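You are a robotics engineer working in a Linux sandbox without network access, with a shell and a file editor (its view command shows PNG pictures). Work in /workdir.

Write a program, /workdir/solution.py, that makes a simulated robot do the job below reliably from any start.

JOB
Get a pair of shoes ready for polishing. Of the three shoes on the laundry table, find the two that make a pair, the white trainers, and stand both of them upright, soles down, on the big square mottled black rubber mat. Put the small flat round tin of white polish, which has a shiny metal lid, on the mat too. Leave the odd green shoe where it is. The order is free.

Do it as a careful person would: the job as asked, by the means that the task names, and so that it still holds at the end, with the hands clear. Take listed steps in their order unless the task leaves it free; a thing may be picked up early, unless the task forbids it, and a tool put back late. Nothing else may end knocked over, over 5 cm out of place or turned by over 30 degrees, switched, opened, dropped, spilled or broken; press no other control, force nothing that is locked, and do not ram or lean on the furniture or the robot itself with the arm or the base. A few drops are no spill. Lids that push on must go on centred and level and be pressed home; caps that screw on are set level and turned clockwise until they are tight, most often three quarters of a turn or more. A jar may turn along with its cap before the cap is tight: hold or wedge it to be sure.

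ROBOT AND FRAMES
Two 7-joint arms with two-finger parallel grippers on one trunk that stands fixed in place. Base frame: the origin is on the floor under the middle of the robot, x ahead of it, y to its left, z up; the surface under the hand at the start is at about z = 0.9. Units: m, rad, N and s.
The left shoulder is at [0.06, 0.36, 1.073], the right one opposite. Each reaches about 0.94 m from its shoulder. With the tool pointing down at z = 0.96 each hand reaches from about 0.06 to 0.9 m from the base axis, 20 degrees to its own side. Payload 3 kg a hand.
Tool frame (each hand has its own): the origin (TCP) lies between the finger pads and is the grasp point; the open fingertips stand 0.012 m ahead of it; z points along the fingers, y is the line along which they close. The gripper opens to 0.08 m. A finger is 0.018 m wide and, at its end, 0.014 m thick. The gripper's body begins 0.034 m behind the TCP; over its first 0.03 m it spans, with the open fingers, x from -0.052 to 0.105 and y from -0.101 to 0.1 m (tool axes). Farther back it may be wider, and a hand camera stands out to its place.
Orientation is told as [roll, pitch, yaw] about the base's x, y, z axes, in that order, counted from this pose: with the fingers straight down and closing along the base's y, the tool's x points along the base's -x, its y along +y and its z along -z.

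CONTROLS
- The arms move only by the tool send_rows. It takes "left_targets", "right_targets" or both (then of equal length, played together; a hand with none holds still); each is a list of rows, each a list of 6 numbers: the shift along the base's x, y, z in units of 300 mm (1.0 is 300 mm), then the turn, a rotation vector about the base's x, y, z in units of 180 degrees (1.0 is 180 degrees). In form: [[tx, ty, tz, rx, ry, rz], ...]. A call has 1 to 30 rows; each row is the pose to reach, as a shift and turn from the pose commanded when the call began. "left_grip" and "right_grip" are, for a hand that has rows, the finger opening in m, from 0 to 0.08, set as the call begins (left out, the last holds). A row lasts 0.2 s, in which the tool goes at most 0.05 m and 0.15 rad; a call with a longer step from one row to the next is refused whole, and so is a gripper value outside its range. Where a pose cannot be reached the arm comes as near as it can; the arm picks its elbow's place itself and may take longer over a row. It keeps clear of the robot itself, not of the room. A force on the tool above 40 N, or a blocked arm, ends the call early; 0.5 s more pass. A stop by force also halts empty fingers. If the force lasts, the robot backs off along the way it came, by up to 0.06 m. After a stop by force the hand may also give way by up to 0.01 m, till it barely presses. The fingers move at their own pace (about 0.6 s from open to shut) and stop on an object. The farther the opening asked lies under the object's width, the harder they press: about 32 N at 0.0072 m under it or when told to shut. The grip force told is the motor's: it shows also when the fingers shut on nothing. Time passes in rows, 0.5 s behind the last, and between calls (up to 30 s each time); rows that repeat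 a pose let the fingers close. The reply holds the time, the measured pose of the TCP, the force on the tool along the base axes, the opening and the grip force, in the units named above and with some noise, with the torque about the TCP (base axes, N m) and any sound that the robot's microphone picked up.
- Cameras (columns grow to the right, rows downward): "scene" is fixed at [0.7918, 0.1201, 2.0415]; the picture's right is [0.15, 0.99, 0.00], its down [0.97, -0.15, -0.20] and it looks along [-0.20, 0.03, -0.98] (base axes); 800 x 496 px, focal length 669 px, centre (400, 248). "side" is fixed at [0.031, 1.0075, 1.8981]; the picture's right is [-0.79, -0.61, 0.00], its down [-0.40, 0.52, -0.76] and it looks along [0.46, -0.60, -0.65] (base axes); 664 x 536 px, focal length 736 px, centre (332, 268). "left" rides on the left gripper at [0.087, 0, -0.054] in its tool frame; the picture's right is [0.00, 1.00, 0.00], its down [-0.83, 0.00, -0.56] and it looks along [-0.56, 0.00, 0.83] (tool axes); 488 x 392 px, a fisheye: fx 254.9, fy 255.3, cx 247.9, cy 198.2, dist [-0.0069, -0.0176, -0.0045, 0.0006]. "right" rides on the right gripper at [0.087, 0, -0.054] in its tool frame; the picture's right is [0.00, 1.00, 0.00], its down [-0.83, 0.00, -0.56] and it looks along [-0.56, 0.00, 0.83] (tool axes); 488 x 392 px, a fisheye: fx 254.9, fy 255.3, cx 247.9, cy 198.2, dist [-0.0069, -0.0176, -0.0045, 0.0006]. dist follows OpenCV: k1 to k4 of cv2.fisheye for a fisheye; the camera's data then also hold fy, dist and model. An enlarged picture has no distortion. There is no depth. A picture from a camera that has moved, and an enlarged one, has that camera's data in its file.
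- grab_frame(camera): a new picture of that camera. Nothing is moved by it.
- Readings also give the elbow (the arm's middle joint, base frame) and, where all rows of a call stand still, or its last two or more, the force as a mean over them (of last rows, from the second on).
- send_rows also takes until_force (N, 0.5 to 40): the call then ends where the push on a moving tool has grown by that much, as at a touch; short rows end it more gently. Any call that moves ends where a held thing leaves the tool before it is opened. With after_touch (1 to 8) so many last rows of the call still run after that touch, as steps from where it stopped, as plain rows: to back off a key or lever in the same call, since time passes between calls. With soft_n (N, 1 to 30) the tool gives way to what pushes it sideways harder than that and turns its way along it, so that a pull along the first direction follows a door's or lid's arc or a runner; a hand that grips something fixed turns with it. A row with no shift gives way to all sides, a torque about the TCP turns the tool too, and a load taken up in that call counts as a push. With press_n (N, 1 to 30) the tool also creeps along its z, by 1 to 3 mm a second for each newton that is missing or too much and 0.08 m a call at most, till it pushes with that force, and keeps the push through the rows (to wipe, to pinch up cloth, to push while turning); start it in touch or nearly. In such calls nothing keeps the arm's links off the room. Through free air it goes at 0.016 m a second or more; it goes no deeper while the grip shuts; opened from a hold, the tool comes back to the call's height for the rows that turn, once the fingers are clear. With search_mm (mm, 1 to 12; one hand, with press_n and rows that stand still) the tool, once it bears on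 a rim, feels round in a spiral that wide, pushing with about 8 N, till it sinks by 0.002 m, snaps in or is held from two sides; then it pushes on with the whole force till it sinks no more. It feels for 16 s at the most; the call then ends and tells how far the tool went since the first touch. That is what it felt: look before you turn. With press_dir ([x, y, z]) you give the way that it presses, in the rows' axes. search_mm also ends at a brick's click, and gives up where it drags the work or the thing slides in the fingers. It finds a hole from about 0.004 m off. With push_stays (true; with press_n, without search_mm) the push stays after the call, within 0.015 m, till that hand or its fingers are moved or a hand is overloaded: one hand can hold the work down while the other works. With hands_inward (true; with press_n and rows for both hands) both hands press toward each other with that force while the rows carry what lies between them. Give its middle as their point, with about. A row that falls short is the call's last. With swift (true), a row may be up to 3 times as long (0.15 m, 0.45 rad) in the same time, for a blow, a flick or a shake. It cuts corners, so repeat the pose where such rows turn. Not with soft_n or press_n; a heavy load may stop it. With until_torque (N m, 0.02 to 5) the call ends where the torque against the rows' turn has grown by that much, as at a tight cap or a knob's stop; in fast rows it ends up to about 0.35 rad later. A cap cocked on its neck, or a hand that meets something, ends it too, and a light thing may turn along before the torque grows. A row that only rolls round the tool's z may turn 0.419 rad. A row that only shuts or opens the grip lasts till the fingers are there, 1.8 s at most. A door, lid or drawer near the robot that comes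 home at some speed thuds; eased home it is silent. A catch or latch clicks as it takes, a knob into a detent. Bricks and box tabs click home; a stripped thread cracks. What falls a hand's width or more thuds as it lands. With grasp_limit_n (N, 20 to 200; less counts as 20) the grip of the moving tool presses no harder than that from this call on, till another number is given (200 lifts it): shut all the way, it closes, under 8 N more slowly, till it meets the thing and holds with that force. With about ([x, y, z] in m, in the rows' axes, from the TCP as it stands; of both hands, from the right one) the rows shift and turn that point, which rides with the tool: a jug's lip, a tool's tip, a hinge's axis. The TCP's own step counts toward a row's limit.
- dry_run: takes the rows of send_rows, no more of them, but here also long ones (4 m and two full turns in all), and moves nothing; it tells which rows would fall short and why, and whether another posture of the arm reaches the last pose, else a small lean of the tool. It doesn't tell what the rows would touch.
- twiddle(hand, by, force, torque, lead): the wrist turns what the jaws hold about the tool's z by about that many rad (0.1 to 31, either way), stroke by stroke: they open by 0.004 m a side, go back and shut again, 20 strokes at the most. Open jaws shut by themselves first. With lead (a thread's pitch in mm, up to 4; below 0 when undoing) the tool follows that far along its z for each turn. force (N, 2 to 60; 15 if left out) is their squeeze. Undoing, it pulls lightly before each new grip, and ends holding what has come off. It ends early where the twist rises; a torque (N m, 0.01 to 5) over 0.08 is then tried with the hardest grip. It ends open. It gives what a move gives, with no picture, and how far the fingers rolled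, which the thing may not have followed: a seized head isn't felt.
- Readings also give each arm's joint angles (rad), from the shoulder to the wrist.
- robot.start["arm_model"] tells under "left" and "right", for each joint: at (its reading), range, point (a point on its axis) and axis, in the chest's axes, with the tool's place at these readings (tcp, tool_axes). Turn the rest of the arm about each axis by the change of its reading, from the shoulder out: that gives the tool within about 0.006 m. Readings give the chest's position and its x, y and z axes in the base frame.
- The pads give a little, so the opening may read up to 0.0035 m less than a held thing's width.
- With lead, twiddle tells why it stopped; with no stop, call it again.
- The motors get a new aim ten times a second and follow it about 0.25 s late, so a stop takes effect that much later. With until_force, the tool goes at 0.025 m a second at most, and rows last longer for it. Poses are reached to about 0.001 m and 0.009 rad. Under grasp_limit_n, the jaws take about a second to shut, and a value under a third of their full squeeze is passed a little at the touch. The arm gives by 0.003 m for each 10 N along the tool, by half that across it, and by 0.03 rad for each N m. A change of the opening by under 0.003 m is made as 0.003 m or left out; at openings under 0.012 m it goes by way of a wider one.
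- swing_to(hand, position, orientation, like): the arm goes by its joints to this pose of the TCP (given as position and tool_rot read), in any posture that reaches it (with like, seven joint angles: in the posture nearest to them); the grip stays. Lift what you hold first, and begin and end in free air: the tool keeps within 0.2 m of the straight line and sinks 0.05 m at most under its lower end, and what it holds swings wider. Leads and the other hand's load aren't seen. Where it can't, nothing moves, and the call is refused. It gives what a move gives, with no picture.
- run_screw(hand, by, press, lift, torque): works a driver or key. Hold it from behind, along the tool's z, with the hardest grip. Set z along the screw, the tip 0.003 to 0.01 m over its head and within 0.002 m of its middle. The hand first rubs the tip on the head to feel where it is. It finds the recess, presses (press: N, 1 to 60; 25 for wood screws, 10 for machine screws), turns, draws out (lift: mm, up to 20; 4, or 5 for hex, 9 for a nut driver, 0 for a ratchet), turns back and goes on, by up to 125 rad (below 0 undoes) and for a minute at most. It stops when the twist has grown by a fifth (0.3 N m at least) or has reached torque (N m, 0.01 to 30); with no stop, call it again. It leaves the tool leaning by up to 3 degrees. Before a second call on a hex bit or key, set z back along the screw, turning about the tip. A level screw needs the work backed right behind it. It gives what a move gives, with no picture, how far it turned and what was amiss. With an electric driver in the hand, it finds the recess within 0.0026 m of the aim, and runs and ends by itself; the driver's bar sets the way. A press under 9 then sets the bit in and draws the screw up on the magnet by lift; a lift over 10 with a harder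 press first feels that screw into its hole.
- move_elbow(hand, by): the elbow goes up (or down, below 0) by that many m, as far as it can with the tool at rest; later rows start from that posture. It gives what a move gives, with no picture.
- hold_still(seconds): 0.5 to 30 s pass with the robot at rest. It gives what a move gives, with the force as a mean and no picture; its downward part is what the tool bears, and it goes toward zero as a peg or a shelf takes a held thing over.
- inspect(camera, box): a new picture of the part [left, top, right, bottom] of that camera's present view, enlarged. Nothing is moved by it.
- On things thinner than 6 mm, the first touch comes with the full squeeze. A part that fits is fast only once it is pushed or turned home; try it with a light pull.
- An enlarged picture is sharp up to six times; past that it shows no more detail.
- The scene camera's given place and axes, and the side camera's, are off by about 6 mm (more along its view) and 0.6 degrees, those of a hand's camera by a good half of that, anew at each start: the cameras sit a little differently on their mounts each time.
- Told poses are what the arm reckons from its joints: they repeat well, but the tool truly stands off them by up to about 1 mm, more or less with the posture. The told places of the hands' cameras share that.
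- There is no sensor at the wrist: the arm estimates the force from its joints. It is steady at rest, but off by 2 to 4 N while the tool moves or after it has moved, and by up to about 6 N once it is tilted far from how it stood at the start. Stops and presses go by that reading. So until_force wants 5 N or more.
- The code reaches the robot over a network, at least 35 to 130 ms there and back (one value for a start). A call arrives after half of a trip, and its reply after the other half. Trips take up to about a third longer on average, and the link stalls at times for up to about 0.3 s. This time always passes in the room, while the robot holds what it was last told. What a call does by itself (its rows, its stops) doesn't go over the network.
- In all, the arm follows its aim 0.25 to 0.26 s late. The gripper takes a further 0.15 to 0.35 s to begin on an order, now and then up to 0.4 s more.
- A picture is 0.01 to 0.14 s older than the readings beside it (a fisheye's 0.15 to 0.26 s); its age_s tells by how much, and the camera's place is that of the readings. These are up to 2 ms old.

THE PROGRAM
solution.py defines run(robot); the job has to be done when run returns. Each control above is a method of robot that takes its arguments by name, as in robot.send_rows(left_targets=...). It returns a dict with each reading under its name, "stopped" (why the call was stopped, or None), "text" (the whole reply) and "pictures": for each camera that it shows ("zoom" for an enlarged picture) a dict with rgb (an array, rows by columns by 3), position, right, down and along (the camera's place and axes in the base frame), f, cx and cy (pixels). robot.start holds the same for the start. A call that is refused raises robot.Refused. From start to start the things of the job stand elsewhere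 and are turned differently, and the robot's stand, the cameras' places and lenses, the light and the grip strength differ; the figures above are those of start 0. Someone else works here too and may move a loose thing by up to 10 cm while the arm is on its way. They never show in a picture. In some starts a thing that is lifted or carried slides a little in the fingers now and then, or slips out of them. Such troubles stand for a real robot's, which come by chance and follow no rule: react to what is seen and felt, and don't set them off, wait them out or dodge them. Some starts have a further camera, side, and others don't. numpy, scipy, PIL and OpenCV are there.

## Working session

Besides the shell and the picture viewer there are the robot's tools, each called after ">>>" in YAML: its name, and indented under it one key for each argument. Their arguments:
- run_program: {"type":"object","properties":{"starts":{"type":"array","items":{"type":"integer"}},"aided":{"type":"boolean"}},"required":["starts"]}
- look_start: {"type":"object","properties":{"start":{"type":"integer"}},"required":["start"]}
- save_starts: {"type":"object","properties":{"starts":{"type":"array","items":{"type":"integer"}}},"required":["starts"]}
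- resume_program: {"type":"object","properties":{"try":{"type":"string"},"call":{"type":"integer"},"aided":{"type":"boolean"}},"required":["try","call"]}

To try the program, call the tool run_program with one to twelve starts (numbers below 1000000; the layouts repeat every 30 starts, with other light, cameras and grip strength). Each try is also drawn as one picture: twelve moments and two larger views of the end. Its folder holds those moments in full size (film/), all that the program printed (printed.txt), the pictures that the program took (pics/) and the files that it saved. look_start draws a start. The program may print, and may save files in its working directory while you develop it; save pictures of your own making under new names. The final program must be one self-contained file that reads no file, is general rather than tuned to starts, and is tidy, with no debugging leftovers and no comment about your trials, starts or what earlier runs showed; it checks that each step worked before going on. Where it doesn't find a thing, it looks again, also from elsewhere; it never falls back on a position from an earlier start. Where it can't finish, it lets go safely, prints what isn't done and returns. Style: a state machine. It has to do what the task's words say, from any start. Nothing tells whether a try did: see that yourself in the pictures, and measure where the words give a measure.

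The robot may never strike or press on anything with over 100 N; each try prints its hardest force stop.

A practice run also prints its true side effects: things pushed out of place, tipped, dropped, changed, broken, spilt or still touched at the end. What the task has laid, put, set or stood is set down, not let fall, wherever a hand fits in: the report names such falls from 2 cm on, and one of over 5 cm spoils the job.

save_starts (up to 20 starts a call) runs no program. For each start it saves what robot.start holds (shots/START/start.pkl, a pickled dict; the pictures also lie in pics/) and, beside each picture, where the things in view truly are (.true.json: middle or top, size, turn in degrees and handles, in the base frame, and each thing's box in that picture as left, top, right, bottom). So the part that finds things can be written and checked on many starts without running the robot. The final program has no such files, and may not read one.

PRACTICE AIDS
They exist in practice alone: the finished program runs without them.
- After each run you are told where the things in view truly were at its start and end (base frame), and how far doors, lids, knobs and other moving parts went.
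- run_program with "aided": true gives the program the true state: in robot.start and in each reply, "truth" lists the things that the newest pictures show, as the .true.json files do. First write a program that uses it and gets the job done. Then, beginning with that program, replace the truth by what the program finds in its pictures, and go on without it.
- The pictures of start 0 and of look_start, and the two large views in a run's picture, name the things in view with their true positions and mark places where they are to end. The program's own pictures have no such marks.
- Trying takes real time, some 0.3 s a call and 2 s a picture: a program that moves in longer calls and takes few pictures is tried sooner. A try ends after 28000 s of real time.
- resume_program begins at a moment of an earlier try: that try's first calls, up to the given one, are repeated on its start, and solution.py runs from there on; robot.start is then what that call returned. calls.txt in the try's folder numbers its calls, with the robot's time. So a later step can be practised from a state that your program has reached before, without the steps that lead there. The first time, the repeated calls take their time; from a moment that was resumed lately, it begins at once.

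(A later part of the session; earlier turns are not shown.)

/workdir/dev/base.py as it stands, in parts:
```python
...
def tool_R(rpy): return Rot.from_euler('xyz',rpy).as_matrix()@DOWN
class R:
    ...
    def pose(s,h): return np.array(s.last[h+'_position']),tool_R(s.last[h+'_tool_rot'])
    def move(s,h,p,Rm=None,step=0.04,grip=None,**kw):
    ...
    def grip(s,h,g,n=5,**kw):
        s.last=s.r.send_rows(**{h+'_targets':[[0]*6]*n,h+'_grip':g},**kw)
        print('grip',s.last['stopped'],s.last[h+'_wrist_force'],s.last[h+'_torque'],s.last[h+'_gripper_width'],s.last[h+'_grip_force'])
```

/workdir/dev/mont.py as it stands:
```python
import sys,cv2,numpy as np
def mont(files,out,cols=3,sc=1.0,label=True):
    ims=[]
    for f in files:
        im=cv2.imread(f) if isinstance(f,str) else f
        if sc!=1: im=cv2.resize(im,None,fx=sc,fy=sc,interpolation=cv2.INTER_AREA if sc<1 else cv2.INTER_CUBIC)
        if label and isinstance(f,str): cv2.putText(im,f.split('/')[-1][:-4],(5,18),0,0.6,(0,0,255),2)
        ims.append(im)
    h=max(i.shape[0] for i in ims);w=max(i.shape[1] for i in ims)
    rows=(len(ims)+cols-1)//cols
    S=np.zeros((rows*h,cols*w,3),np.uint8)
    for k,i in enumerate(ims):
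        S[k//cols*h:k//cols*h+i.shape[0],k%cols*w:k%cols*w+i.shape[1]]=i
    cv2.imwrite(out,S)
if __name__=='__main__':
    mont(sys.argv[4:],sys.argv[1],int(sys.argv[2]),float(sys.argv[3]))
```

>>> run_program:
  starts: [0]
  aided: true

```text
start 0: the program ran to its end; ended at 82 s after 53 calls; force stops 0; side effects: none; picture: runs/003_start0/film.png
truly, at the start (base frame, m): white polish tin middle [0.587, 0.478, 0.912], turned -3.0 degrees; rubber mat middle [0.672, -0.182, 0.904], turned 90.0 degrees; trainer middle [0.556, 0.208, 0.945], turned 111.0 degrees; trainer middle [0.748, 0.345, 0.945], turned -102.0 degrees; garden clog middle [0.662, 0.577, 0.945], turned 177.0 degrees
truly, at the end (base frame, m): white polish tin middle [0.587, 0.478, 0.912], turned -3.0 degrees; rubber mat middle [0.672, -0.182, 0.904], turned 90.0 degrees; trainer middle [0.556, 0.208, 0.945], turned 111.0 degrees; trainer middle [0.81, 0.36, 0.945], turned -105.0 degrees; garden clog middle [0.662, 0.577, 0.945], turned 177.0 degrees; detergent cup middle [1.036, 0.45, 0.943], turned 0.0 degrees; spray bottle middle [1.038, 0.25, 1.035], turned -90.0 degrees; kitchen scale tare button middle [0.552, -0.655, 0.919], slid to -0.0 (shut 0.0, open 0.002); kitchen scale middle [0.638, -0.6, 0.909], turned -90.0 degrees
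truly, parts that move: kitchen scale tare button slides from 0 (shut) to 2 (open) mm: -0 at the start, -0 to -0 on the way, -0 at the end; spray bottle trigger turns from 0 (shut) to 20 (open) degrees: -0 at the start, -0 to -0 on the way, -0 at the end
ft [0.8154 0.3717 1.03  ] -> [0.8154, 0.371, 1.0301] [0.0, 0.0, -1.816] None [0.9, -0.3, 0.0] [-0.02, 0.19, 0.16] 0.0798 0.1 [] 48.6
move left [0.8154 0.3717 0.962 ] -> [0.8156, 0.372, 0.9614] [0.0, 0.0, -1.816] None [0.9, 0.2, -0.5] [-0.17, 0.13, 0.17] 0.0798 0.0 [] 51.9
grip None [-0.3, 2.0, -0.6] [-0.3, -0.04, 0.01] 0.0686 30.8
[-1.8, 2.0, 0.4] [-0.29, 0.03, 0.0]
move left [0.8154 0.3717 1.0126] -> [0.816, 0.3718, 1.0124] [0.002, 0.0, -1.816] None [-0.3, 0.1, -6.1] [-0.21, -0.14, 0.02] 0.0686 30.0 [] 57.6
[-0.2, 0.0, -6.2] [-0.17, -0.15, 0.05] 0.0686 30.1
   TRUTH [0.813, 0.362, 0.994] -104.0 0 [0.949, 1.039]
move left [0.8154 0.3717 0.9626] -> [0.8153, 0.372, 0.9687] [-0.002, 0.0, -1.816] stopped in row 5 (left hand): the force on the tool changed by as much as was asked; the commanded pose now lies on the row's line, as far along as the tool got [1.1, -0.2, -3.2] [-0.15, -0.09, 0.06] 0.0683 29.5 [] 63.1
grip None [-1.9, 1.0, 0.5] [-0.14, 0.13, 0.04] 0.0801 0.1
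move left [0.8154 0.3717 1.03  ] -> [0.8159, 0.3706, 1.0293] [0.0, 0.001, -1.808] None [0.2, 0.1, -0.4] [-0.08, -0.05, 0.05] 0.0801 0.1 [] 66.0
   TRUTH [0.811, 0.361, 0.945] -105.0 0 [0.9, 0.99]
===== -0.07 0.031 0.965
move left [0.8591 0.4206 1.03  ] -> [0.8469, 0.4075, 1.0301] [0.002, 0.002, -1.826] None [0.4, 0.1, -0.2] [-0.19, 0.15, 0.06] 0.035 0.1 [] 67.7
move left [0.8591 0.4206 1.03  ] -> [0.8472, 0.4085, 1.0302] [0.002, 0.002, -1.826] None [1.0, 0.2, -0.2] [-0.29, 0.08, -0.02] 0.035 0.0 [] 68.5
move left [0.8591 0.4206 0.965 ] -> [0.8525, 0.4133, 1.0014] [0.0, 0.0, -1.834] stopped in row 5 (left hand): the force on the tool changed by as much as was asked; the commanded pose now lies on the row's line, as far along as the tool got [-0.2, 0.3, 0.4] [-0.26, 0.1, -0.07] 0.035 0.5 [] 70.7
grip None [-1.1, 0.4, 2.6] [-0.2, -0.2, -0.07] 0.0 24.7
[-2.0, 0.7, 4.3] [-0.26, -0.1, -0.11]
move left [0.8591 0.4206 1.0517] -> [0.852, 0.4143, 1.0035] [0.0, 0.0, -1.834] None [0.5, 0.5, 0.0] [-0.19, -0.01, -0.1] 0.0 24.4 [] 75.8
[0.2, 0.5, 0.1] [-0.19, -0.04, -0.1] 0.0 25.0
   TRUTH [0.81, 0.36, 0.945] -105.0 0 [0.9, 0.99]
move left [0.8591 0.4206 1.0017] -> [0.8523, 0.4152, 1.0039] [0.0, 0.0, -1.834] None [0.8, 1.1, 0.2] [-0.21, 0.26, 0.01] 0.0 25.1 [] 79.4
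grip None [0.7, 1.0, 0.4] [-0.17, 0.26, 0.03] 0.035 0.1
move left [0.8591 0.4206 1.03  ] -> [0.8519, 0.4152, 1.0056] [0.002, 0.002, -1.834] None [0.9, 0.7, 0.5] [-0.23, 0.09, 0.05] 0.035 0.1 [] 82.1
   TRUTH [0.81, 0.36, 0.945] -105.0 0 [0.9, 0.99]
```

```bash
cd /workdir; cat runs/003_start0/printed.txt; python3 dev/mont.py dev/m.png 4 0.7 $(ls runs/003_start0/pics/*.png | grep -v 000_)
```

```text
move right [ 0.4  -0.5   1.25] -> [0.4003, -0.4991, 1.2503] [0.0, 0.0, 0.0] None [-2.3, -0.5, 1.4] [0.07, -0.29, -0.02] 0.0801 0.0 [] 3.8
===== -0.075 0 0.965
move left [0.7636 0.4184 1.03  ] -> [0.7635, 0.4181, 1.0297] [-0.004, 0.002, -1.782] None [-0.4, 0.9, -0.5] [-0.32, -0.13, 0.01] 0.0801 0.1 [] 7.1
move left [0.7636 0.4184 1.03  ] -> [0.763, 0.4185, 1.0302] [0.005, 0.001, -1.779] None [0.5, 0.7, 1.1] [-0.18, 0.02, 0.03] 0.0801 0.1 [] 7.9
move left [0.7636 0.4184 0.965 ] -> [0.7643, 0.4182, 1.001] [0.008, 0.003, -1.782] stopped in row 5 (left hand): the force on the tool changed by as much as was asked; the commanded pose now lies on the row's line, as far along as the tool got [0.6, -0.1, 0.2] [-0.17, 0.02, 0.01] 0.0798 0.0 [] 10.2
grip None [0.1, 0.2, -1.0] [-0.04, -0.04, 0.08] 0.0 25.2
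[0.2, 0.3, -0.9] [-0.03, -0.03, 0.08]
move left [0.7636 0.4184 1.051 ] -> [0.7636, 0.4183, 1.0513] [0.002, -0.004, -1.782] None [0.2, 0.4, -0.4] [-0.03, -0.08, -0.09] 0.0 24.7 [] 16.3
[0.3, 0.5, -0.2] [-0.04, -0.08, -0.09] 0.0 25.3
   TRUTH [0.81, 0.362, 0.945] -103.0 0 [0.9, 0.99]
move left [0.7636 0.4184 1.001 ] -> [0.7635, 0.4181, 0.9998] [0.001, 0.005, -1.774] None [0.3, 0.1, 0.2] [-0.14, -0.03, 0.16] 0.0 25.2 [] 21.6
grip None [-0.5, -0.4, 0.8] [-0.19, -0.19, -0.06] 0.0798 0.1
move left [0.7636 0.4184 1.03  ] -> [0.7637, 0.4193, 1.0295] [-0.004, 0.003, -1.782] None [0.2, -0.7, -0.5] [0.04, 0.0, -0.11] 0.0801 0.1 [] 24.9
   TRUTH [0.812, 0.362, 0.945] -104.0 0 [0.9, 0.99]
===== -0.035 0 0.962
move left [0.8205 0.396  1.03  ] -> [0.82, 0.3968, 1.0302] [0.0, 0.003, -1.813] None [-0.1, 0.0, -0.3] [-0.08, 0.0, -0.01] 0.0801 0.2 [] 26.7
move left [0.8205 0.396  1.03  ] -> [0.8205, 0.3946, 1.0301] [0.0, -0.005, -1.814] None [0.0, -0.7, 0.0] [-0.01, 0.02, -0.14] 0.0801 0.1 [] 28.2
move left [0.8205 0.396  0.962 ] -> [0.8206, 0.3956, 0.9611] [-0.002, 0.0, -1.819] None [0.2, -0.2, -0.4] [0.01, -0.19, 0.22] 0.0801 0.0 [] 31.5
grip None [-1.8, 0.9, 0.0] [-0.1, -0.18, 0.17] 0.065 30.7
[-1.6, 1.2, -0.6] [-0.09, -0.18, 0.12]
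move left [0.8205 0.396  1.0113] -> [0.8211, 0.3965, 1.0116] [-0.003, 0.005, -1.819] None [-0.1, -0.7, -6.7] [-0.02, -0.07, -0.1] 0.0647 30.6 [] 37.4
[0.1, -0.5, -6.3] [-0.02, 0.0, -0.03] 0.0647 30.5
   TRUTH [0.812, 0.363, 0.995] -105.0 1 [0.948, 1.041]
move left [0.8205 0.396  0.9613] -> [0.8207, 0.396, 0.9615] [-0.003, -0.003, -1.81] None [0.5, 0.9, -4.5] [-0.21, 0.07, 0.12] 0.0647 30.4 [] 42.7
grip None [0.5, 0.2, -0.2] [-0.26, -0.02, -0.07] 0.0798 0.1
move left [0.8205 0.396  1.03  ] -> [0.8203, 0.3954, 1.0303] [0.004, 0.005, -1.819] None [-0.3, 0.6, -1.4] [-0.17, 0.08, 0.02] 0.0798 0.1 [] 45.5
   TRUTH [0.813, 0.362, 0.945] -104.0 0 [0.9, 0.99]
===== -0.01 0 0.962
move left [0.8154 0.3717 1.03  ] -> [0.8156, 0.3728, 1.0297] [-0.004, -0.005, -1.812] None [0.3, -0.2, -1.3] [-0.21, -0.05, 0.01] 0.0798 0.0 [] 47.1
move left [0.8154 0.3717 1.03  ] -> [0.8154, 0.371, 1.0301] [0.0, 0.0, -1.816] None [0.9, -0.3, 0.0] [-0.02, 0.19, 0.16] 0.0798 0.1 [] 48.6
move left [0.8154 0.3717 0.962 ] -> [0.8156, 0.372, 0.9614] [0.0, 0.0, -1.816] None [0.9, 0.2, -0.5] [-0.17, 0.13, 0.17] 0.0798 0.0 [] 51.9
grip None [-0.3, 2.0, -0.6] [-0.3, -0.04, 0.01] 0.0686 30.8
[-1.8, 2.0, 0.4] [-0.29, 0.03, 0.0]
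move left [0.8154 0.3717 1.0126] -> [0.816, 0.3718, 1.0124] [0.002, 0.0, -1.816] None [-0.3, 0.1, -6.1] [-0.21, -0.14, 0.02] 0.0686 30.0 [] 57.6
[-0.2, 0.0, -6.2] [-0.17, -0.15, 0.05] 0.0686 30.1
   TRUTH [0.813, 0.362, 0.994] -104.0 0 [0.949, 1.039]
move left [0.8154 0.3717 0.9626] -> [0.8153, 0.372, 0.9687] [-0.002, 0.0, -1.816] stopped in row 5 (left hand): the force on the tool changed by as much as was asked; the commanded pose now lies on the row's line, as far along as the tool got [1.1, -0.2, -3.2] [-0.15, -0.09, 0.06] 0.0683 29.5 [] 63.1
grip None [-1.9, 1.0, 0.5] [-0.14, 0.13, 0.04] 0.0801 0.1
move left [0.8154 0.3717 1.03  ] -> [0.8159, 0.3706, 1.0293] [0.0, 0.001, -1.808] None [0.2, 0.1, -0.4] [-0.08, -0.05, 0.05] 0.0801 0.1 [] 66.0
   TRUTH [0.811, 0.361, 0.945] -105.0 0 [0.9, 0.99]
===== -0.07 0.031 0.965
move left [0.8591 0.4206 1.03  ] -> [0.8469, 0.4075, 1.0301] [0.002, 0.002, -1.826] None [0.4, 0.1, -0.2] [-0.19, 0.15, 0.06] 0.035 0.1 [] 67.7
move left [0.8591 0.4206 1.03  ] -> [0.8472, 0.4085, 1.0302] [0.002, 0.002, -1.826] None [1.0, 0.2, -0.2] [-0.29, 0.08, -0.02] 0.035 0.0 [] 68.5
move left [0.8591 0.4206 0.965 ] -> [0.8525, 0.4133, 1.0014] [0.0, 0.0, -1.834] stopped in row 5 (left hand): the force on the tool changed by as much as was asked; the commanded pose now lies on the row's line, as far along as the tool got [-0.2, 0.3, 0.4] [-0.26, 0.1, -0.07] 0.035 0.5 [] 70.7
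grip None [-1.1, 0.4, 2.6] [-0.2, -0.2, -0.07] 0.0 24.7
[-2.0, 0.7, 4.3] [-0.26, -0.1, -0.11]
move left [0.8591 0.4206 1.0517] -> [0.852, 0.4143, 1.0035] [0.0, 0.0, -1.834] None [0.5, 0.5, 0.0] [-0.19, -0.01, -0.1] 0.0 24.4 [] 75.8
[0.2, 0.5, 0.1] [-0.19, -0.04, -0.1] 0.0 25.0
   TRUTH [0.81, 0.36, 0.945] -105.0 0 [0.9, 0.99]
move left [0.8591 0.4206 1.0017] -> [0.8523, 0.4152, 1.0039] [0.0, 0.0, -1.834] None [0.8, 1.1, 0.2] [-0.21, 0.26, 0.01] 0.0 25.1 [] 79.4
grip None [0.7, 1.0, 0.4] [-0.17, 0.26, 0.03] 0.035 0.1
move left [0.8591 0.4206 1.03  ] -> [0.8519, 0.4152, 1.0056] [0.002, 0.002, -1.834] None [0.9, 0.7, 0.5] [-0.23, 0.09, 0.05] 0.035 0.1 [] 82.1
   TRUTH [0.81, 0.36, 0.945] -105.0 0 [0.9, 0.99]
```

View /workdir/dev/m.png

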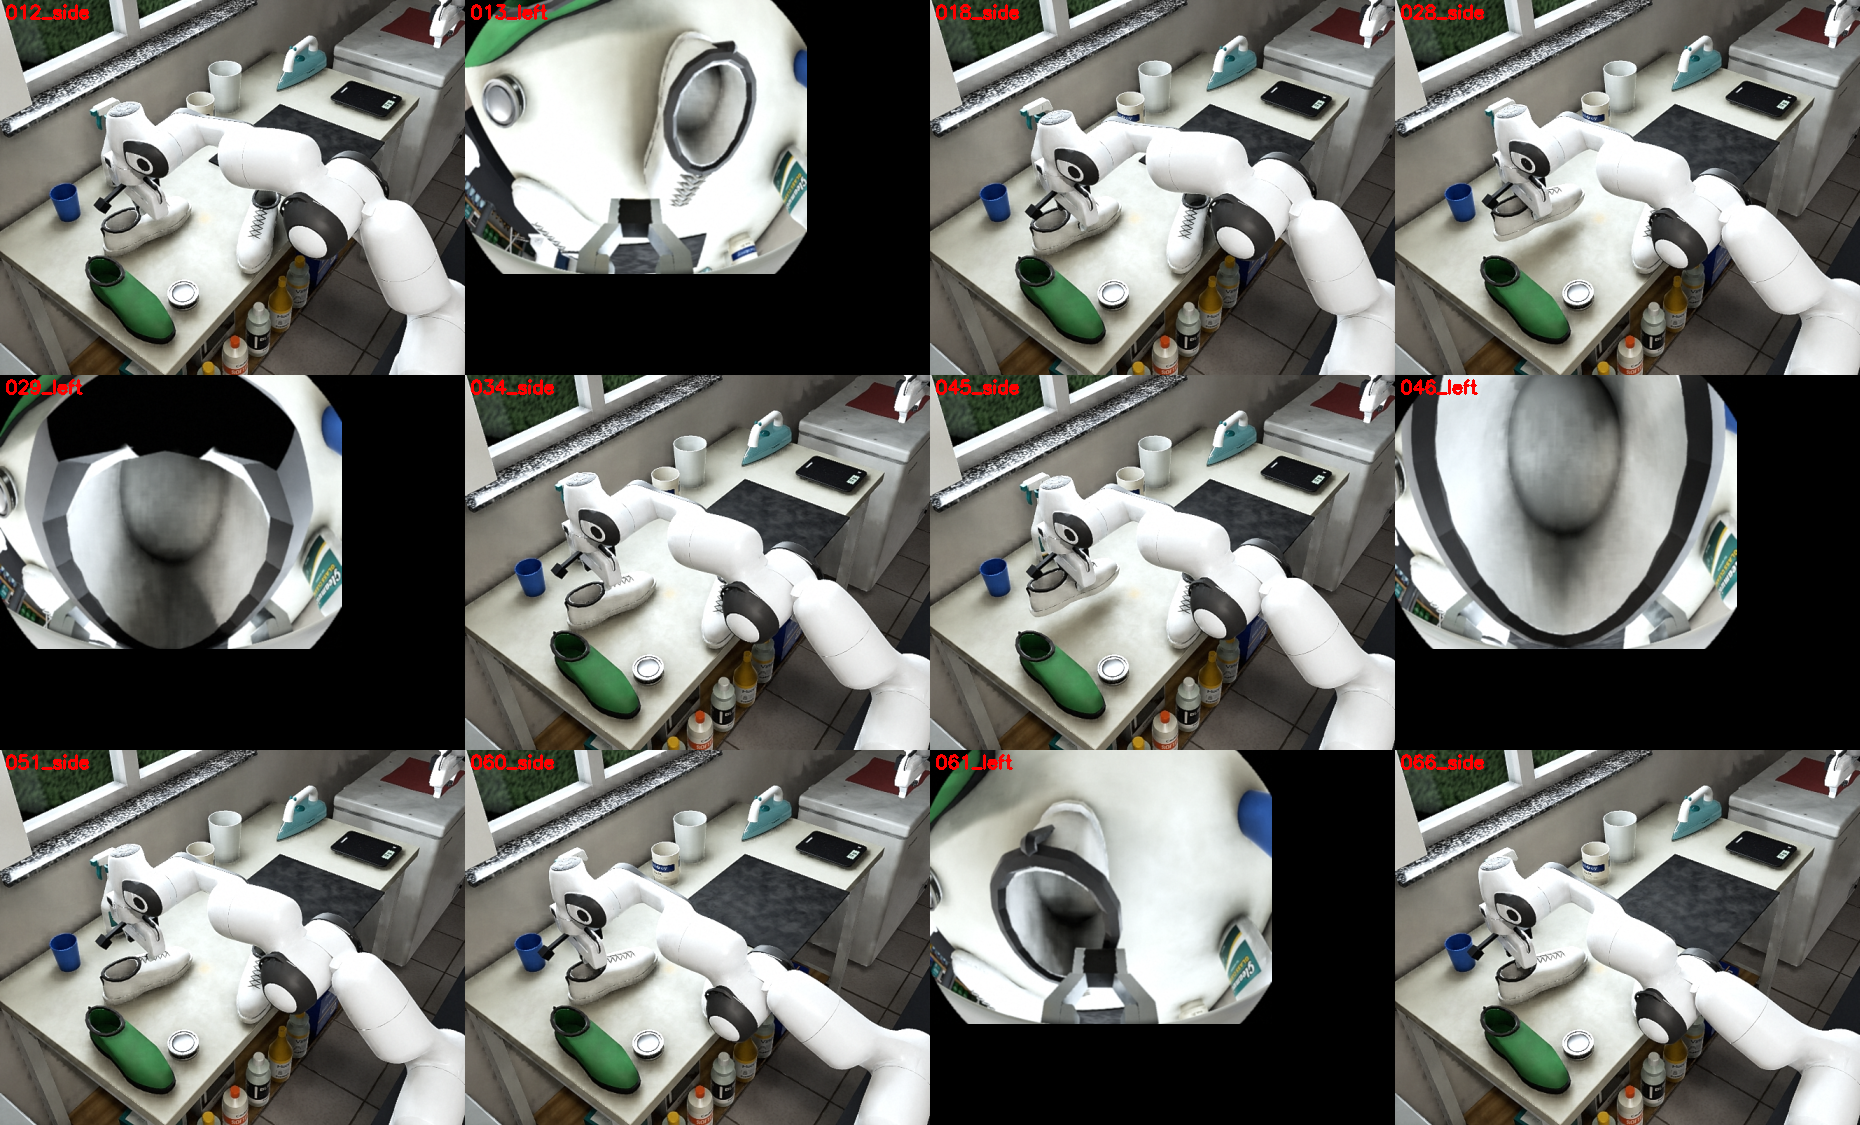

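```bash
cd /workdir; cat dev/base.py > solution.py; cat >> solution.py <<'E'
def thing(robot,near,name='trainer'):
    o=robot.grab_frame(camera='side')
    t=min([t for t in o['truth'] if t['name']==name],key=lambda t:np.hypot(t['centre'][0]-near[0],t['centre'][1]-near[1]))
    print('   TRUTH',t['centre'],t['yaw'],t['tilt'],t['foot_top_z'])
    return np.array(t['centre'][:2]),np.radians(t['yaw'])
def run(robot):
    r=R(robot)
    r.move('right',[0.33,-0.48,1.16])
    c=np.array([0.69,0.344]); yaw=np.radians(92)
    r.move('left',[*c,1.1],tool_R([0,0,yaw-np.pi]))
    r.move('left',[*c,1.03],tool_R([0,0,yaw-np.pi]))
    c,yaw=thing(robot,c)
    # camera on the toe side
    for (u,z,roll,pitch) in [(-0.01,0.94,0,0),(0.01,0.94,0,0),(-0.01,0.95,15,0),(-0.01,0.95,25,0),(-0.01,0.95,0,20),(-0.01,0.95,0,-20)]:
        print('=====',u,z,roll,pitch)
        U=np.array([np.cos(yaw),np.sin(yaw)]);V=np.array([-U[1],U[0]])
        p=np.array([*(c+u*U),z])
        Rm=tool_R([np.radians(roll),np.radians(pitch),yaw-np.pi])
        up=p-Rm[:,2]*0.09
        r.move('left',up,Rm,grip=0.08)
        r.move('left',p,Rm,step=0.01,until_force=10)
        r.grip('left',0.0,n=8)
        p1=r.pose('left')[0]
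        thing(robot,c)
        r.move('left',p1+[0,0,0.04],Rm,step=0.01)
        r.move('left',p1+[-0.08,0,0.04],Rm,step=0.04)
        r.move('left',p1+[0,0,0.04],Rm,step=0.04)
        o=robot.hold_still(seconds=2); print(o['left_wrist_force'],o['left_torque'],o['left_gripper_width'],o['left_grip_force'])
        thing(robot,c)
        r.move('left',p1-[0,0,0.002],Rm,step=0.01,until_force=10)
        r.grip('left',0.08)
        r.move('left',up,Rm)
        c,yaw=thing(robot,c)
    c,_=thing(robot,[0.58,0.54],'white polish tin')
    r.move('left',[0.6,0.45,1.1],tool_R([0,0,0]))
    r.move('left',[*c,1.0],tool_R([0,0,0]))
    c,_=thing(robot,[0.58,0.54],'white polish tin')
    for psi in (0,-45,-90):
        Rm=tool_R([0,0,np.radians(psi)])
        r.move('left',[*c,1.05],Rm)
        r.move('left',[*c,0.97],Rm)
        robot.grab_frame(camera='left')
        r.move('left',[*c,0.905],Rm,step=0.01,until_force=10)
        robot.grab_frame(camera='left')
        r.grip('left',0.0,n=8)
        p1=r.pose('left')[0]
        r.move('left',p1+[0,0,0.03],Rm,step=0.01)
        thing(robot,c,'white polish tin')
        r.move('left',p1,Rm,step=0.01,until_force=8)
        r.grip('left',0.08)
        r.move('left',[*c,1.05],Rm)
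        c,_=thing(robot,c,'white polish tin')
E
```

```text
(no output)
```

>>> run_program:
  starts: [17]
  aided: true

```text
start 17: the program ran to its end; ended at 180 s after 122 calls; force stops 4, the hardest at 40 N; side effects: none; picture: runs/004_start17/film.png
truly, at the start (base frame, m): white polish tin middle [0.581, 0.541, 0.912], turned 37.0 degrees; rubber mat middle [0.658, -0.18, 0.904], turned 0.0 degrees; trainer middle [0.538, 0.23, 0.945], turned 90.0 degrees; trainer middle [0.69, 0.344, 0.945], turned 92.0 degrees; garden clog middle [0.912, 0.582, 0.945], turned -8.0 degrees
truly, at the end (base frame, m): white polish tin middle [0.581, 0.542, 0.912], turned 37.0 degrees; rubber mat middle [0.658, -0.18, 0.904], turned 0.0 degrees; trainer middle [0.538, 0.23, 0.945], turned 90.0 degrees; trainer middle [0.735, 0.341, 0.945], turned 79.0 degrees; garden clog middle [0.912, 0.582, 0.945], turned -8.0 degrees; kitchen scale tare button middle [0.552, -0.655, 0.919], slid to -0.0 (shut 0.0, open 0.002); detergent cup middle [0.966, 0.45, 0.943], turned 0.0 degrees; kitchen scale middle [0.638, -0.6, 0.909], turned -90.0 degrees; sponge middle [0.77, 0.9, 0.868]
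truly, parts that move: kitchen scale tare button slides from 0 (shut) to 2 (open) mm: -0 at the start, -0 to -0 on the way, -0 at the end; tumble dryer start button slides from 0 (shut) to 2 (open) mm: -0 at the start, -0 to -0 on the way, -0 at the end; tumble dryer power button slides from 0 (shut) to 2 (open) mm: -0 at the start, -0 to -0 on the way, -0 at the end
 0.925]
move left [0.581 0.541 1.05 ] -> [0.5819, 0.541, 1.0498] [0.005, 0.004, -0.792] None [-2.1, 0.4, 0.2] [0.01, -0.22, -0.09] 0.0797 0.0 [] 149.2
move left [0.581 0.541 0.97 ] -> [0.5809, 0.5407, 0.9712] [-0.004, 0.0, -0.783] None [-1.1, -0.4, -0.6] [0.09, -0.15, -0.12] 0.0797 0.0 [] 150.2
move left [0.581 0.541 0.905] -> [0.581, 0.5417, 0.913] [0.002, -0.002, -0.784] stopped in row 7 (left hand): the force on the tool changed by as much as was asked; the commanded pose now lies on the row's line, as far along as the tool got [-0.2, 1.4, -0.5] [0.03, -0.06, -0.14] 0.0797 0.0 [] 153.7
grip None [0.7, -0.7, 0.3] [0.11, 0.03, -0.05] 0.071 38.9
move left [0.5806 0.5413 0.943 ] -> [0.5802, 0.5412, 0.9428] [0.002, -0.002, -0.784] None [-0.6, -0.9, -3.1] [0.06, -0.09, -0.12] 0.071 39.1 [] 157.8
   TRUTH [0.58, 0.541, 0.942] 37.0 0 [0.93, 0.955]
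move left [0.5806 0.5413 0.913 ] -> [0.5805, 0.5414, 0.9135] [-0.005, 0.004, -0.784] None [-0.2, -0.4, 1.1] [0.08, -0.1, 0.02] 0.071 38.8 [] 159.8
grip None [-0.3, -0.7, 0.9] [0.1, -0.11, -0.03] 0.08 0.1
move left [0.581 0.541 1.05 ] -> [0.5809, 0.5404, 1.0498] [-0.002, 0.002, -0.784] None [-0.5, -0.3, -1.4] [0.1, -0.08, -0.07] 0.08 0.0 [] 163.2
   TRUTH [0.581, 0.541, 0.912] 37.0 0 [0.9, 0.925]
move left [0.581 0.541 1.05 ] -> [0.5812, 0.5408, 1.05] [0.002, 0.002, -1.575] None [-1.5, -1.5, -0.1] [0.01, -0.12, -0.14] 0.08 0.0 [] 165.3
move left [0.581 0.541 0.97 ] -> [0.5818, 0.5411, 0.9701] [0.002, 0.002, -1.571] None [-2.1, 1.2, 0.4] [-0.01, -0.29, -0.12] 0.08 0.2 [] 166.5
move left [0.581 0.541 0.905] -> [0.5814, 0.5413, 0.9133] [0.002, -0.005, -1.571] stopped in row 7 (left hand): the force on the tool changed by as much as was asked; the commanded pose now lies on the row's line, as far along as the tool got [-0.5, 1.4, 0.0] [-0.27, -0.12, -0.09] 0.08 0.0 [] 170.0
grip None [-1.0, -1.6, -0.7] [0.11, -0.17, -0.04] 0.0719 38.5
move left [0.5805 0.541  0.9435] -> [0.58, 0.5409, 0.9427] [0.0, 0.002, -1.572] None [-0.2, -0.8, -3.4] [0.12, -0.13, -0.14] 0.0719 39.3 [] 174.1
   TRUTH [0.58, 0.541, 0.942] 37.0 1 [0.929, 0.955]
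move left [0.5805 0.541  0.9135] -> [0.5816, 0.5412, 0.9141] [0.002, 0.002, -1.572] None [0.5, 0.4, -0.9] [0.04, -0.08, 0.03] 0.0719 38.3 [] 176.0
grip None [-0.8, -0.7, -0.1] [0.09, -0.12, 0.05] 0.08 0.0
move left [0.581 0.541 1.05 ] -> [0.5806, 0.5415, 1.0499] [-0.004, 0.002, -1.571] None [-0.9, -1.1, -2.0] [0.21, -0.11, -0.12] 0.08 0.1 [] 179.4
   TRUTH [0.581, 0.542, 0.912] 37.0 0 [0.9, 0.925]
```

```bash
cd /workdir; sed 's/the force on the tool changed by as much as was asked; the commanded pose now lies on the row.s line, as far along as the tool got/TOUCH/; s/move left//' runs/004_start17/printed.txt | cut -c1-190
```

```text
move right [ 0.33 -0.48  1.16] -> [0.3309, -0.4798, 1.1604] [0.0, 0.0, 0.0] None [-2.3, -0.1, -0.8] [-0.02, -0.08, -0.02] 0.08 0.1 [] 3.6
 [0.69  0.344 1.1  ] -> [0.6898, 0.3446, 1.1008] [0.0, 0.003, -1.539] None [-2.5, 0.7, 0.0] [0.02, -0.36, -0.09] 0.08 0.0 [] 6.6
 [0.69  0.344 1.03 ] -> [0.6902, 0.3436, 1.0298] [0.002, -0.005, -1.536] None [-2.4, -0.5, 0.4] [0.13, -0.21, -0.08] 0.08 0.1 [] 7.6
   TRUTH [0.69, 0.344, 0.945] 92.0 0 [0.9, 0.99]
===== -0.01 0.94 0 0
 [0.6903 0.334  1.03  ] -> [0.6904, 0.334, 1.0295] [0.0, 0.005, -1.536] None [-1.0, 1.1, -0.8] [-0.12, -0.21, -0.08] 0.08 0.0 [] 8.5
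 [0.6903 0.334  0.94  ] -> [0.691, 0.3348, 0.9554] [0.005, -0.001, -1.536] stopped in row 9 (left hand): the force on the tool passed its limit at 40 N (the readings are from after the stop)
grip None [-4.4, -1.9, 7.4] [0.44, -0.22, 0.09] 0.0667 36.9
   TRUTH [0.69, 0.344, 0.945] 91.0 0 [0.9, 0.99]
 [0.6906 0.3346 0.9965] -> [0.6911, 0.3343, 0.9953] [0.0, 0.004, -1.539] None [-1.1, -0.3, -8.5] [-0.01, -0.01, -0.15] 0.0667 37.0 [] 16.9
 [0.6106 0.3346 0.9965] -> [0.6106, 0.3347, 0.9966] [0.0, 0.004, -1.539] None [-0.6, 0.2, -6.6] [0.08, -0.04, -0.14] 0.0667 36.6 [] 18.2
 [0.6906 0.3346 0.9965] -> [0.6907, 0.335, 0.9963] [-0.002, -0.005, -1.533] None [-2.2, -2.0, -6.9] [0.32, -0.2, 0.01] 0.0667 36.1 [] 19.4
[-0.3, -0.5, -6.3] [0.21, 0.06, 0.03] 0.0667 36.8
   TRUTH [0.689, 0.344, 0.984] 92.0 0 [0.939, 1.03]
 [0.6906 0.3346 0.9545] -> [0.6904, 0.3345, 0.9567] [0.002, -0.002, -1.532] None [-1.0, -0.1, -1.6] [0.03, -0.09, 0.0] 0.0667 37.0 [] 24.4
grip None [-2.0, -2.6, -1.3] [0.35, -0.26, -0.02] 0.0797 0.0
 [0.6903 0.334  1.03  ] -> [0.6905, 0.3341, 1.0282] [-0.002, 0.007, -1.541] None [0.1, -1.6, -2.0] [0.15, -0.11, 0.0] 0.0797 0.1 [] 27.8
   TRUTH [0.69, 0.344, 0.945] 91.0 0 [0.9, 0.99]
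===== 0.01 0.94 0 0
 [0.6898 0.354  1.03  ] -> [0.6892, 0.3527, 1.0294] [0.0, -0.004, -1.552] None [-2.1, -1.0, -1.2] [0.17, -0.14, 0.04] 0.0797 0.1 [] 28.7
 [0.6898 0.354  0.94  ] -> [0.6898, 0.3545, 0.9602] [0.0, -0.002, -1.55] stopped in row 8 (left hand): TOUCH [-0.5, 0.2, -2.3] [0.06, -0.06, -0.25] 0.0797 0.0 [] 32.6
grip None [1.0, 0.5, -1.7] [-0.12, 0.18, -0.18] 0.0682 32.4
   TRUTH [0.691, 0.344, 0.945] 92.0 0 [0.9, 0.99]
 [0.6899 0.3546 1.0005] -> [0.6902, 0.3549, 0.9999] [-0.002, 0.005, -1.56] None [-2.6, -0.7, -6.9] [0.23, -0.31, -0.09] 0.0682 32.5 [] 36.7
 [0.6099 0.3546 1.0005] -> [0.6093, 0.3547, 1.0001] [0.007, 0.0, -1.552] None [1.4, -1.3, -6.8] [0.3, 0.08, -0.01] 0.066 33.6 [] 37.9
 [0.6899 0.3546 1.0005] -> [0.6904, 0.3539, 1.0012] [0.002, -0.007, -1.552] None [-1.9, -0.1, -6.3] [0.12, -0.23, -0.14] 0.066 33.5 [] 39.2
[-1.8, -1.6, -6.9] [0.26, -0.24, -0.07] 0.066 34.0
   TRUTH [0.692, 0.343, 0.979] 97.0 15 [0.899, 1.058]
 [0.6899 0.3546 0.9585] -> [0.6903, 0.3553, 0.968] [-0.007, -0.005, -1.552] stopped in row 5 (left hand): TOUCH [-1.0, -0.5, -4.8] [0.06, -0.2, -0.25] 0.0657 33.6 [] 44.4
grip None [2.5, 1.3, -1.5] [-0.14, -0.05, -0.1] 0.08 1.1
 [0.6898 0.354  1.03  ] -> [0.6888, 0.3538, 1.0297] [0.003, -0.002, -1.551] None [-0.9, 0.3, -3.7] [0.1, -0.29, -0.25] 0.0797 0.1 [] 47.4
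   TRUTH [0.691, 0.341, 0.945] 97.0 0 [0.9, 0.99]
===== -0.01 0.95 15 0
 [0.6691 0.3282 1.0369] -> [0.6692, 0.3279, 1.0367] [0.265, -0.005, -1.452] None [0.0, 0.7, -1.6] [0.0, -0.09, -0.17] 0.0797 0.0 [] 48.7
 [0.6922 0.3311 0.95  ] -> [0.6864, 0.3304, 0.9761] [0.269, -0.002, -1.452] stopped in row 8 (left hand): TOUCH [2.0, 0.5, -0.4] [0.04, -0.06, 0.09] 0.08 1.0 [] 52.3
grip stopped in row 2 (left hand): the force on the tool passed its limit at 40 N (the readings are from after the stop); the commanded pose is now the measured one [-3.3, -0.2, 5.4] [0.26, 
   TRUTH [0.705, 0.344, 0.947] 89.0 3 [0.896, 0.997]
 [0.6866 0.332  1.0277] -> [0.6864, 0.3318, 1.0034] [0.267, 0.002, -1.442] stopped in row 3 (left hand): the held thing left the tool; the commanded pose is now the measured one [0.2, -2.1, 
 [0.6066 0.332  1.0277] -> [0.6061, 0.3323, 1.0282] [0.264, 0.0, -1.45] None [1.0, 0.7, -1.2] [0.03, -0.12, -0.16] 0.0 30.4 [] 56.0
 [0.6866 0.332  1.0277] -> [0.6872, 0.3316, 1.0278] [0.26, 0.0, -1.452] None [-0.8, -0.5, -0.9] [0.15, -0.12, -0.03] 0.0 30.0 [] 57.2
[-0.9, 0.7, -1.0] [-0.03, -0.1, -0.16] 0.0 30.0
   TRUTH [0.709, 0.343, 0.945] 89.0 0 [0.9, 0.99]
 [0.6866 0.332  0.9857] -> [0.6867, 0.3315, 0.9987] [0.262, 0.0, -1.442] stopped in row 5 (left hand): TOUCH [-1.4, -0.2, 0.7] [0.17, -0.28, -0.05] 0.0 30.4 [] 62.1
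grip None [-0.8, 0.2, 0.6] [0.14, -0.21, -0.06] 0.08 0.0
 [0.6691 0.3282 1.0369] -> [0.6688, 0.3288, 1.0361] [0.26, 0.0, -1.451] None [0.5, -1.6, -1.5] [0.21, -0.04, 0.08] 0.08 0.1 [] 65.3
   TRUTH [0.709, 0.343, 0.945] 89.0 0 [0.9, 0.99]
===== -0.01 0.95 25 0
 [0.6708 0.3337 1.0316] -> [0.671, 0.333, 1.0326] [0.433, 0.0, -1.59] None [-0.6, -0.7, 0.8] [0.27, -0.26, -0.06] 0.08 0.0 [] 66.4
 [0.7088 0.333  0.95  ] -> [0.6996, 0.3334, 0.9709] [0.449, 0.0, -1.587] stopped in row 9 (left hand): TOUCH [-1.8, 0.7, 1.4] [0.09, -0.32, -0.21] 0.08 0.1 [] 70.2
grip stopped in row 2 (left hand): the force on the tool passed its limit at 40 N (the readings are from after the stop); the commanded pose is now the measured one [0.2, 0.3, 0.4] [0.05, -0
   TRUTH [0.73, 0.342, 0.944] 81.0 1 [0.898, 0.99]
 [0.6984 0.3358 1.0263] -> [0.7002, 0.3353, 1.023] [0.433, 0.004, -1.592] None [-0.5, 0.3, -1.7] [0.17, -0.26, -0.12] 0.0 30.3 [] 73.2
 [0.6184 0.3358 1.0263] -> [0.6184, 0.336, 1.0256] [0.435, -0.005, -1.581] None [2.3, 0.0, 0.3] [0.2, 0.15, -0.07] 0.0 29.9 [] 74.4
 [0.6984 0.3358 1.0263] -> [0.6986, 0.3351, 1.0278] [0.436, -0.002, -1.59] None [-1.5, -0.3, 0.0] [0.13, -0.22, 0.02] 0.0 30.0 [] 75.6
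[-2.1, -0.3, 0.4] [0.05, -0.31, 0.02] 0.0 30.4
   TRUTH [0.736, 0.341, 0.945] 81.0 0 [0.9, 0.99]
 [0.6984 0.3358 0.9843] -> [0.6985, 0.3365, 0.993] [0.434, 0.005, -1.59] stopped in row 5 (left hand): TOUCH [-0.4, 2.0, 1.7] [0.06, -0.13, -0.09] 0.0 30.3 [] 80.8
grip None [-0.2, 0.3, -0.3] [0.21, -0.17, -0.08] 0.08 0.1
 [0.6708 0.3337 1.0316] -> [0.6702, 0.3332, 1.0311] [0.435, -0.003, -1.59] None [-1.1, 0.2, -1.3] [0.33, -0.15, -0.08] 0.08 0.0 [] 84.0
   TRUTH [0.736, 0.341, 0.945] 80.0 0 [0.9, 0.99]
===== -0.01 0.95 0 20
 [0.7289 0.3008 1.0346] -> [0.7289, 0.3015, 1.0358] [0.0, 0.353, -1.746] None [-3.2, 0.7, 0.2] [-0.07, -0.31, -0.17] 0.08 0.0 [] 85.7
 [0.7343 0.3312 0.95  ] -> [0.7338, 0.3245, 0.9664] [0.002, 0.351, -1.744] stopped in row 9 (left hand): TOUCH [-3.3, -1.0, 0.4] [0.28, -0.31, -0.16] 0.08 0.0 [] 89.6
grip None [-4.2, 0.0, 0.0] [0.29, -0.18, -0.07] 0.0673 36.8
   TRUTH [0.736, 0.341, 0.945] 80.0 1 [0.9, 0.99]
 [0.7335 0.3246 1.0069] -> [0.7341, 0.3247, 1.0057] [0.0, 0.347, -1.745] None [-2.2, 0.0, -8.2] [0.22, -0.24, -0.24] 0.0673 36.4 [] 94.1
 [0.6535 0.3246 1.0069] -> [0.6533, 0.3252, 1.0074] [0.0, 0.349, -1.745] None [0.4, 0.7, -5.5] [0.13, -0.16, -0.08] 0.0673 36.1 [] 95.3
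 [0.7335 0.3246 1.0069] -> [0.7339, 0.3241, 1.0074] [0.0, 0.349, -1.745] None [-3.2, 0.3, -7.0] [0.11, -0.25, -0.2] 0.0673 36.9 [] 96.5
[-4.0, 0.3, -6.1] [0.11, -0.33, -0.25] 0.0673 37.1
   TRUTH [0.736, 0.34, 0.986] 80.0 1 [0.94, 1.031]
 [0.7335 0.3246 0.9649] -> [0.7329, 0.3243, 0.9666] [0.0, 0.349, -1.744] None [-1.5, 0.6, 0.2] [-0.07, -0.16, 0.01] 0.0673 36.7 [] 101.5
grip None [-1.4, 1.2, 1.6] [-0.07, -0.12, -0.09] 0.08 0.1
 [0.7289 0.3008 1.0346] -> [0.7293, 0.3008, 1.033] [0.0, 0.349, -1.745] None [-1.0, -0.9, -1.5] [0.27, -0.2, -0.16] 0.08 0.1 [] 105.0
   TRUTH [0.735, 0.34, 0.945] 80.0 0 [0.9, 0.99]
===== -0.01 0.95 0 -20
 [0.7386 0.3605 1.0346] -> [0.7378, 0.3602, 1.035] [0.004, -0.347, -1.747] None [-0.4, -0.1, -2.3] [-0.15, -0.23, -0.16] 0.08 0.1 [] 107.0
 [0.7333 0.3302 0.95  ] -> [0.7338, 0.3314, 0.9522] [0.0, -0.344, -1.743] stopped in row 10 (left hand): the force on the tool passed its limit at 40 N (the readings are from after the stop)
grip None [-3.9, 0.8, 2.7] [-0.16, -0.5, -0.11] 0.067 36.7
   TRUTH [0.735, 0.341, 0.945] 80.0 0 [0.9, 0.99]
 [0.7341 0.3319 0.9927] -> [0.7347, 0.3311, 0.9914] [-0.005, -0.356, -1.742] None [0.2, -0.7, -8.1] [-0.1, -0.15, -0.12] 0.067 36.5 [] 115.8
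 [0.6541 0.3319 0.9927] -> [0.6541, 0.3324, 0.9927] [0.0, -0.346, -1.75] None [2.5, 0.5, -7.2] [-0.05, 0.09, -0.23] 0.067 36.7 [] 117.2
 [0.7341 0.3319 0.9927] -> [0.7341, 0.3317, 0.9928] [0.0, -0.351, -1.745] None [-2.0, -0.7, -5.7] [-0.03, -0.25, -0.2] 0.067 36.2 [] 118.5
[-1.5, -1.3, -6.0] [-0.01, -0.21, -0.15] 0.067 36.7
   TRUTH [0.734, 0.341, 0.985] 80.0 0 [0.939, 1.031]
 [0.7341 0.3319 0.9507] -> [0.7343, 0.3316, 0.9529] [0.007, -0.349, -1.749] None [-2.2, -0.6, -2.2] [-0.22, -0.37, 0.01] 0.067 36.0 [] 123.5
grip None [-4.7, 1.0, 1.1] [-0.1, -0.38, 0.04] 0.08 0.1
 [0.7386 0.3605 1.0346] -> [0.7386, 0.36, 1.0331] [-0.007, -0.345, -1.743] None [0.9, -1.6, -2.2] [-0.12, 0.03, -0.22] 0.0797 0.1 [] 127.1
   TRUTH [0.735, 0.341, 0.945] 79.0 0 [0.9, 0.99]
   TRUTH [0.581, 0.541, 0.912] 37.0 0 [0.9, 0.925]
 [0.6  0.45 1.1 ] -> [0.5996, 0.4501, 1.0994] [0.0, -0.005, 0.002] None [-0.6, -0.6, -1.1] [0.09, -0.18, -0.2] 0.0797 0.0 [] 130.8
 [0.581 0.541 1.   ] -> [0.5823, 0.5408, 1.001] [-0.002, 0.0, 0.0] None [0.2, 0.0, -1.0] [-0.08, -0.13, 0.05] 0.0797 0.1 [] 132.2
   TRUTH [0.581, 0.541, 0.912] 37.0 0 [0.9, 0.925]
 [0.581 0.541 1.05 ] -> [0.5802, 0.5409, 1.0484] [0.0, 0.002, 0.002] None [-0.7, 0.2, -1.3] [0.03, -0.2, 0.01] 0.0797 0.0 [] 133.3
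 [0.581 0.541 0.97 ] -> [0.5814, 0.5412, 0.971] [0.0, 0.002, 0.002] None [0.2, 0.1, -1.1] [-0.01, 0.02, -0.05] 0.0797 0.0 [] 134.3
 [0.581 0.541 0.905] -> [0.5808, 0.541, 0.9131] [0.0, -0.002, 0.002] stopped in row 7 (left hand): TOUCH [-0.7, 0.8, -0.4] [0.03, -0.12, -0.07] 0.0797 0.0 [] 137.8
grip None [-1.3, -0.8, -0.9] [0.12, -0.2, -0.04] 0.0685 38.9
 [0.581  0.5408 0.943 ] -> [0.5815, 0.541, 0.943] [0.0, -0.001, -0.005] None [0.5, -0.7, -2.3] [0.12, -0.05, -0.21] 0.0685 38.7 [] 141.9
   TRUTH [0.581, 0.541, 0.942] 37.0 0 [0.93, 0.955]
 [0.581  0.5408 0.913 ] -> [0.5804, 0.5406, 0.9133] [0.0, -0.002, 0.004] None [-1.1, 0.8, -0.4] [-0.06, -0.18, 0.0] 0.0685 39.6 [] 143.9
grip None [-1.1, 0.9, 0.4] [-0.06, -0.18, -0.01] 0.0797 0.1
 [0.581 0.541 1.05 ] -> [0.5806, 0.5417, 1.0496] [0.0, -0.002, 0.004] None [-0.1, -1.2, -0.9] [0.18, -0.16, -0.11] 0.0797 0.0 [] 147.1
   TRUTH [0.581, 0.541, 0.912] 37.0 0 [0.9, 0.925]
 [0.581 0.541 1.05 ] -> [0.5819, 0.541, 1.0498] [0.005, 0.004, -0.792] None [-2.1, 0.4, 0.2] [0.01, -0.22, -0.09] 0.0797 0.0 [] 149.2
 [0.581 0.541 0.97 ] -> [0.5809, 0.5407, 0.9712] [-0.004, 0.0, -0.783] None [-1.1, -0.4, -0.6] [0.09, -0.15, -0.12] 0.0797 0.0 [] 150.2
 [0.581 0.541 0.905] -> [0.581, 0.5417, 0.913] [0.002, -0.002, -0.784] stopped in row 7 (left hand): TOUCH [-0.2, 1.4, -0.5] [0.03, -0.06, -0.14] 0.0797 0.0 [] 153.7
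grip None [0.7, -0.7, 0.3] [0.11, 0.03, -0.05] 0.071 38.9
 [0.5806 0.5413 0.943 ] -> [0.5802, 0.5412, 0.9428] [0.002, -0.002, -0.784] None [-0.6, -0.9, -3.1] [0.06, -0.09, -0.12] 0.071 39.1 [] 157.8
   TRUTH [0.58, 0.541, 0.942] 37.0 0 [0.93, 0.955]
 [0.5806 0.5413 0.913 ] -> [0.5805, 0.5414, 0.9135] [-0.005, 0.004, -0.784] None [-0.2, -0.4, 1.1] [0.08, -0.1, 0.02] 0.071 38.8 [] 159.8
grip None [-0.3, -0.7, 0.9] [0.1, -0.11, -0.03] 0.08 0.1
 [0.581 0.541 1.05 ] -> [0.5809, 0.5404, 1.0498] [-0.002, 0.002, -0.784] None [-0.5, -0.3, -1.4] [0.1, -0.08, -0.07] 0.08 0.0 [] 163.2
   TRUTH [0.581, 0.541, 0.912] 37.0 0 [0.9, 0.925]
 [0.581 0.541 1.05 ] -> [0.5812, 0.5408, 1.05] [0.002, 0.002, -1.575] None [-1.5, -1.5, -0.1] [0.01, -0.12, -0.14] 0.08 0.0 [] 165.3
 [0.581 0.541 0.97 ] -> [0.5818, 0.5411, 0.9701] [0.002, 0.002, -1.571] None [-2.1, 1.2, 0.4] [-0.01, -0.29, -0.12] 0.08 0.2 [] 166.5
 [0.581 0.541 0.905] -> [0.5814, 0.5413, 0.9133] [0.002, -0.005, -1.571] stopped in row 7 (left hand): TOUCH [-0.5, 1.4, 0.0] [-0.27, -0.12, -0.09] 0.08 0.0 [] 170.0
grip None [-1.0, -1.6, -0.7] [0.11, -0.17, -0.04] 0.0719 38.5
 [0.5805 0.541  0.9435] -> [0.58, 0.5409, 0.9427] [0.0, 0.002, -1.572] None [-0.2, -0.8, -3.4] [0.12, -0.13, -0.14] 0.0719 39.3 [] 174.1
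   TRUTH [0.58, 0.541, 0.942] 37.0 1 [0.929, 0.955]
 [0.5805 0.541  0.9135] -> [0.5816, 0.5412, 0.9141] [0.002, 0.002, -1.572] None [0.5, 0.4, -0.9] [0.04, -0.08, 0.03] 0.0719 38.3 [] 176.0
grip None [-0.8, -0.7, -0.1] [0.09, -0.12, 0.05] 0.08 0.0
 [0.581 0.541 1.05 ] -> [0.5806, 0.5415, 1.0499] [-0.004, 0.002, -1.571] None [-0.9, -1.1, -2.0] [0.21, -0.11, -0.12] 0.08 0.1 [] 179.4
   TRUTH [0.581, 0.542, 0.912] 37.0 0 [0.9, 0.925]
```

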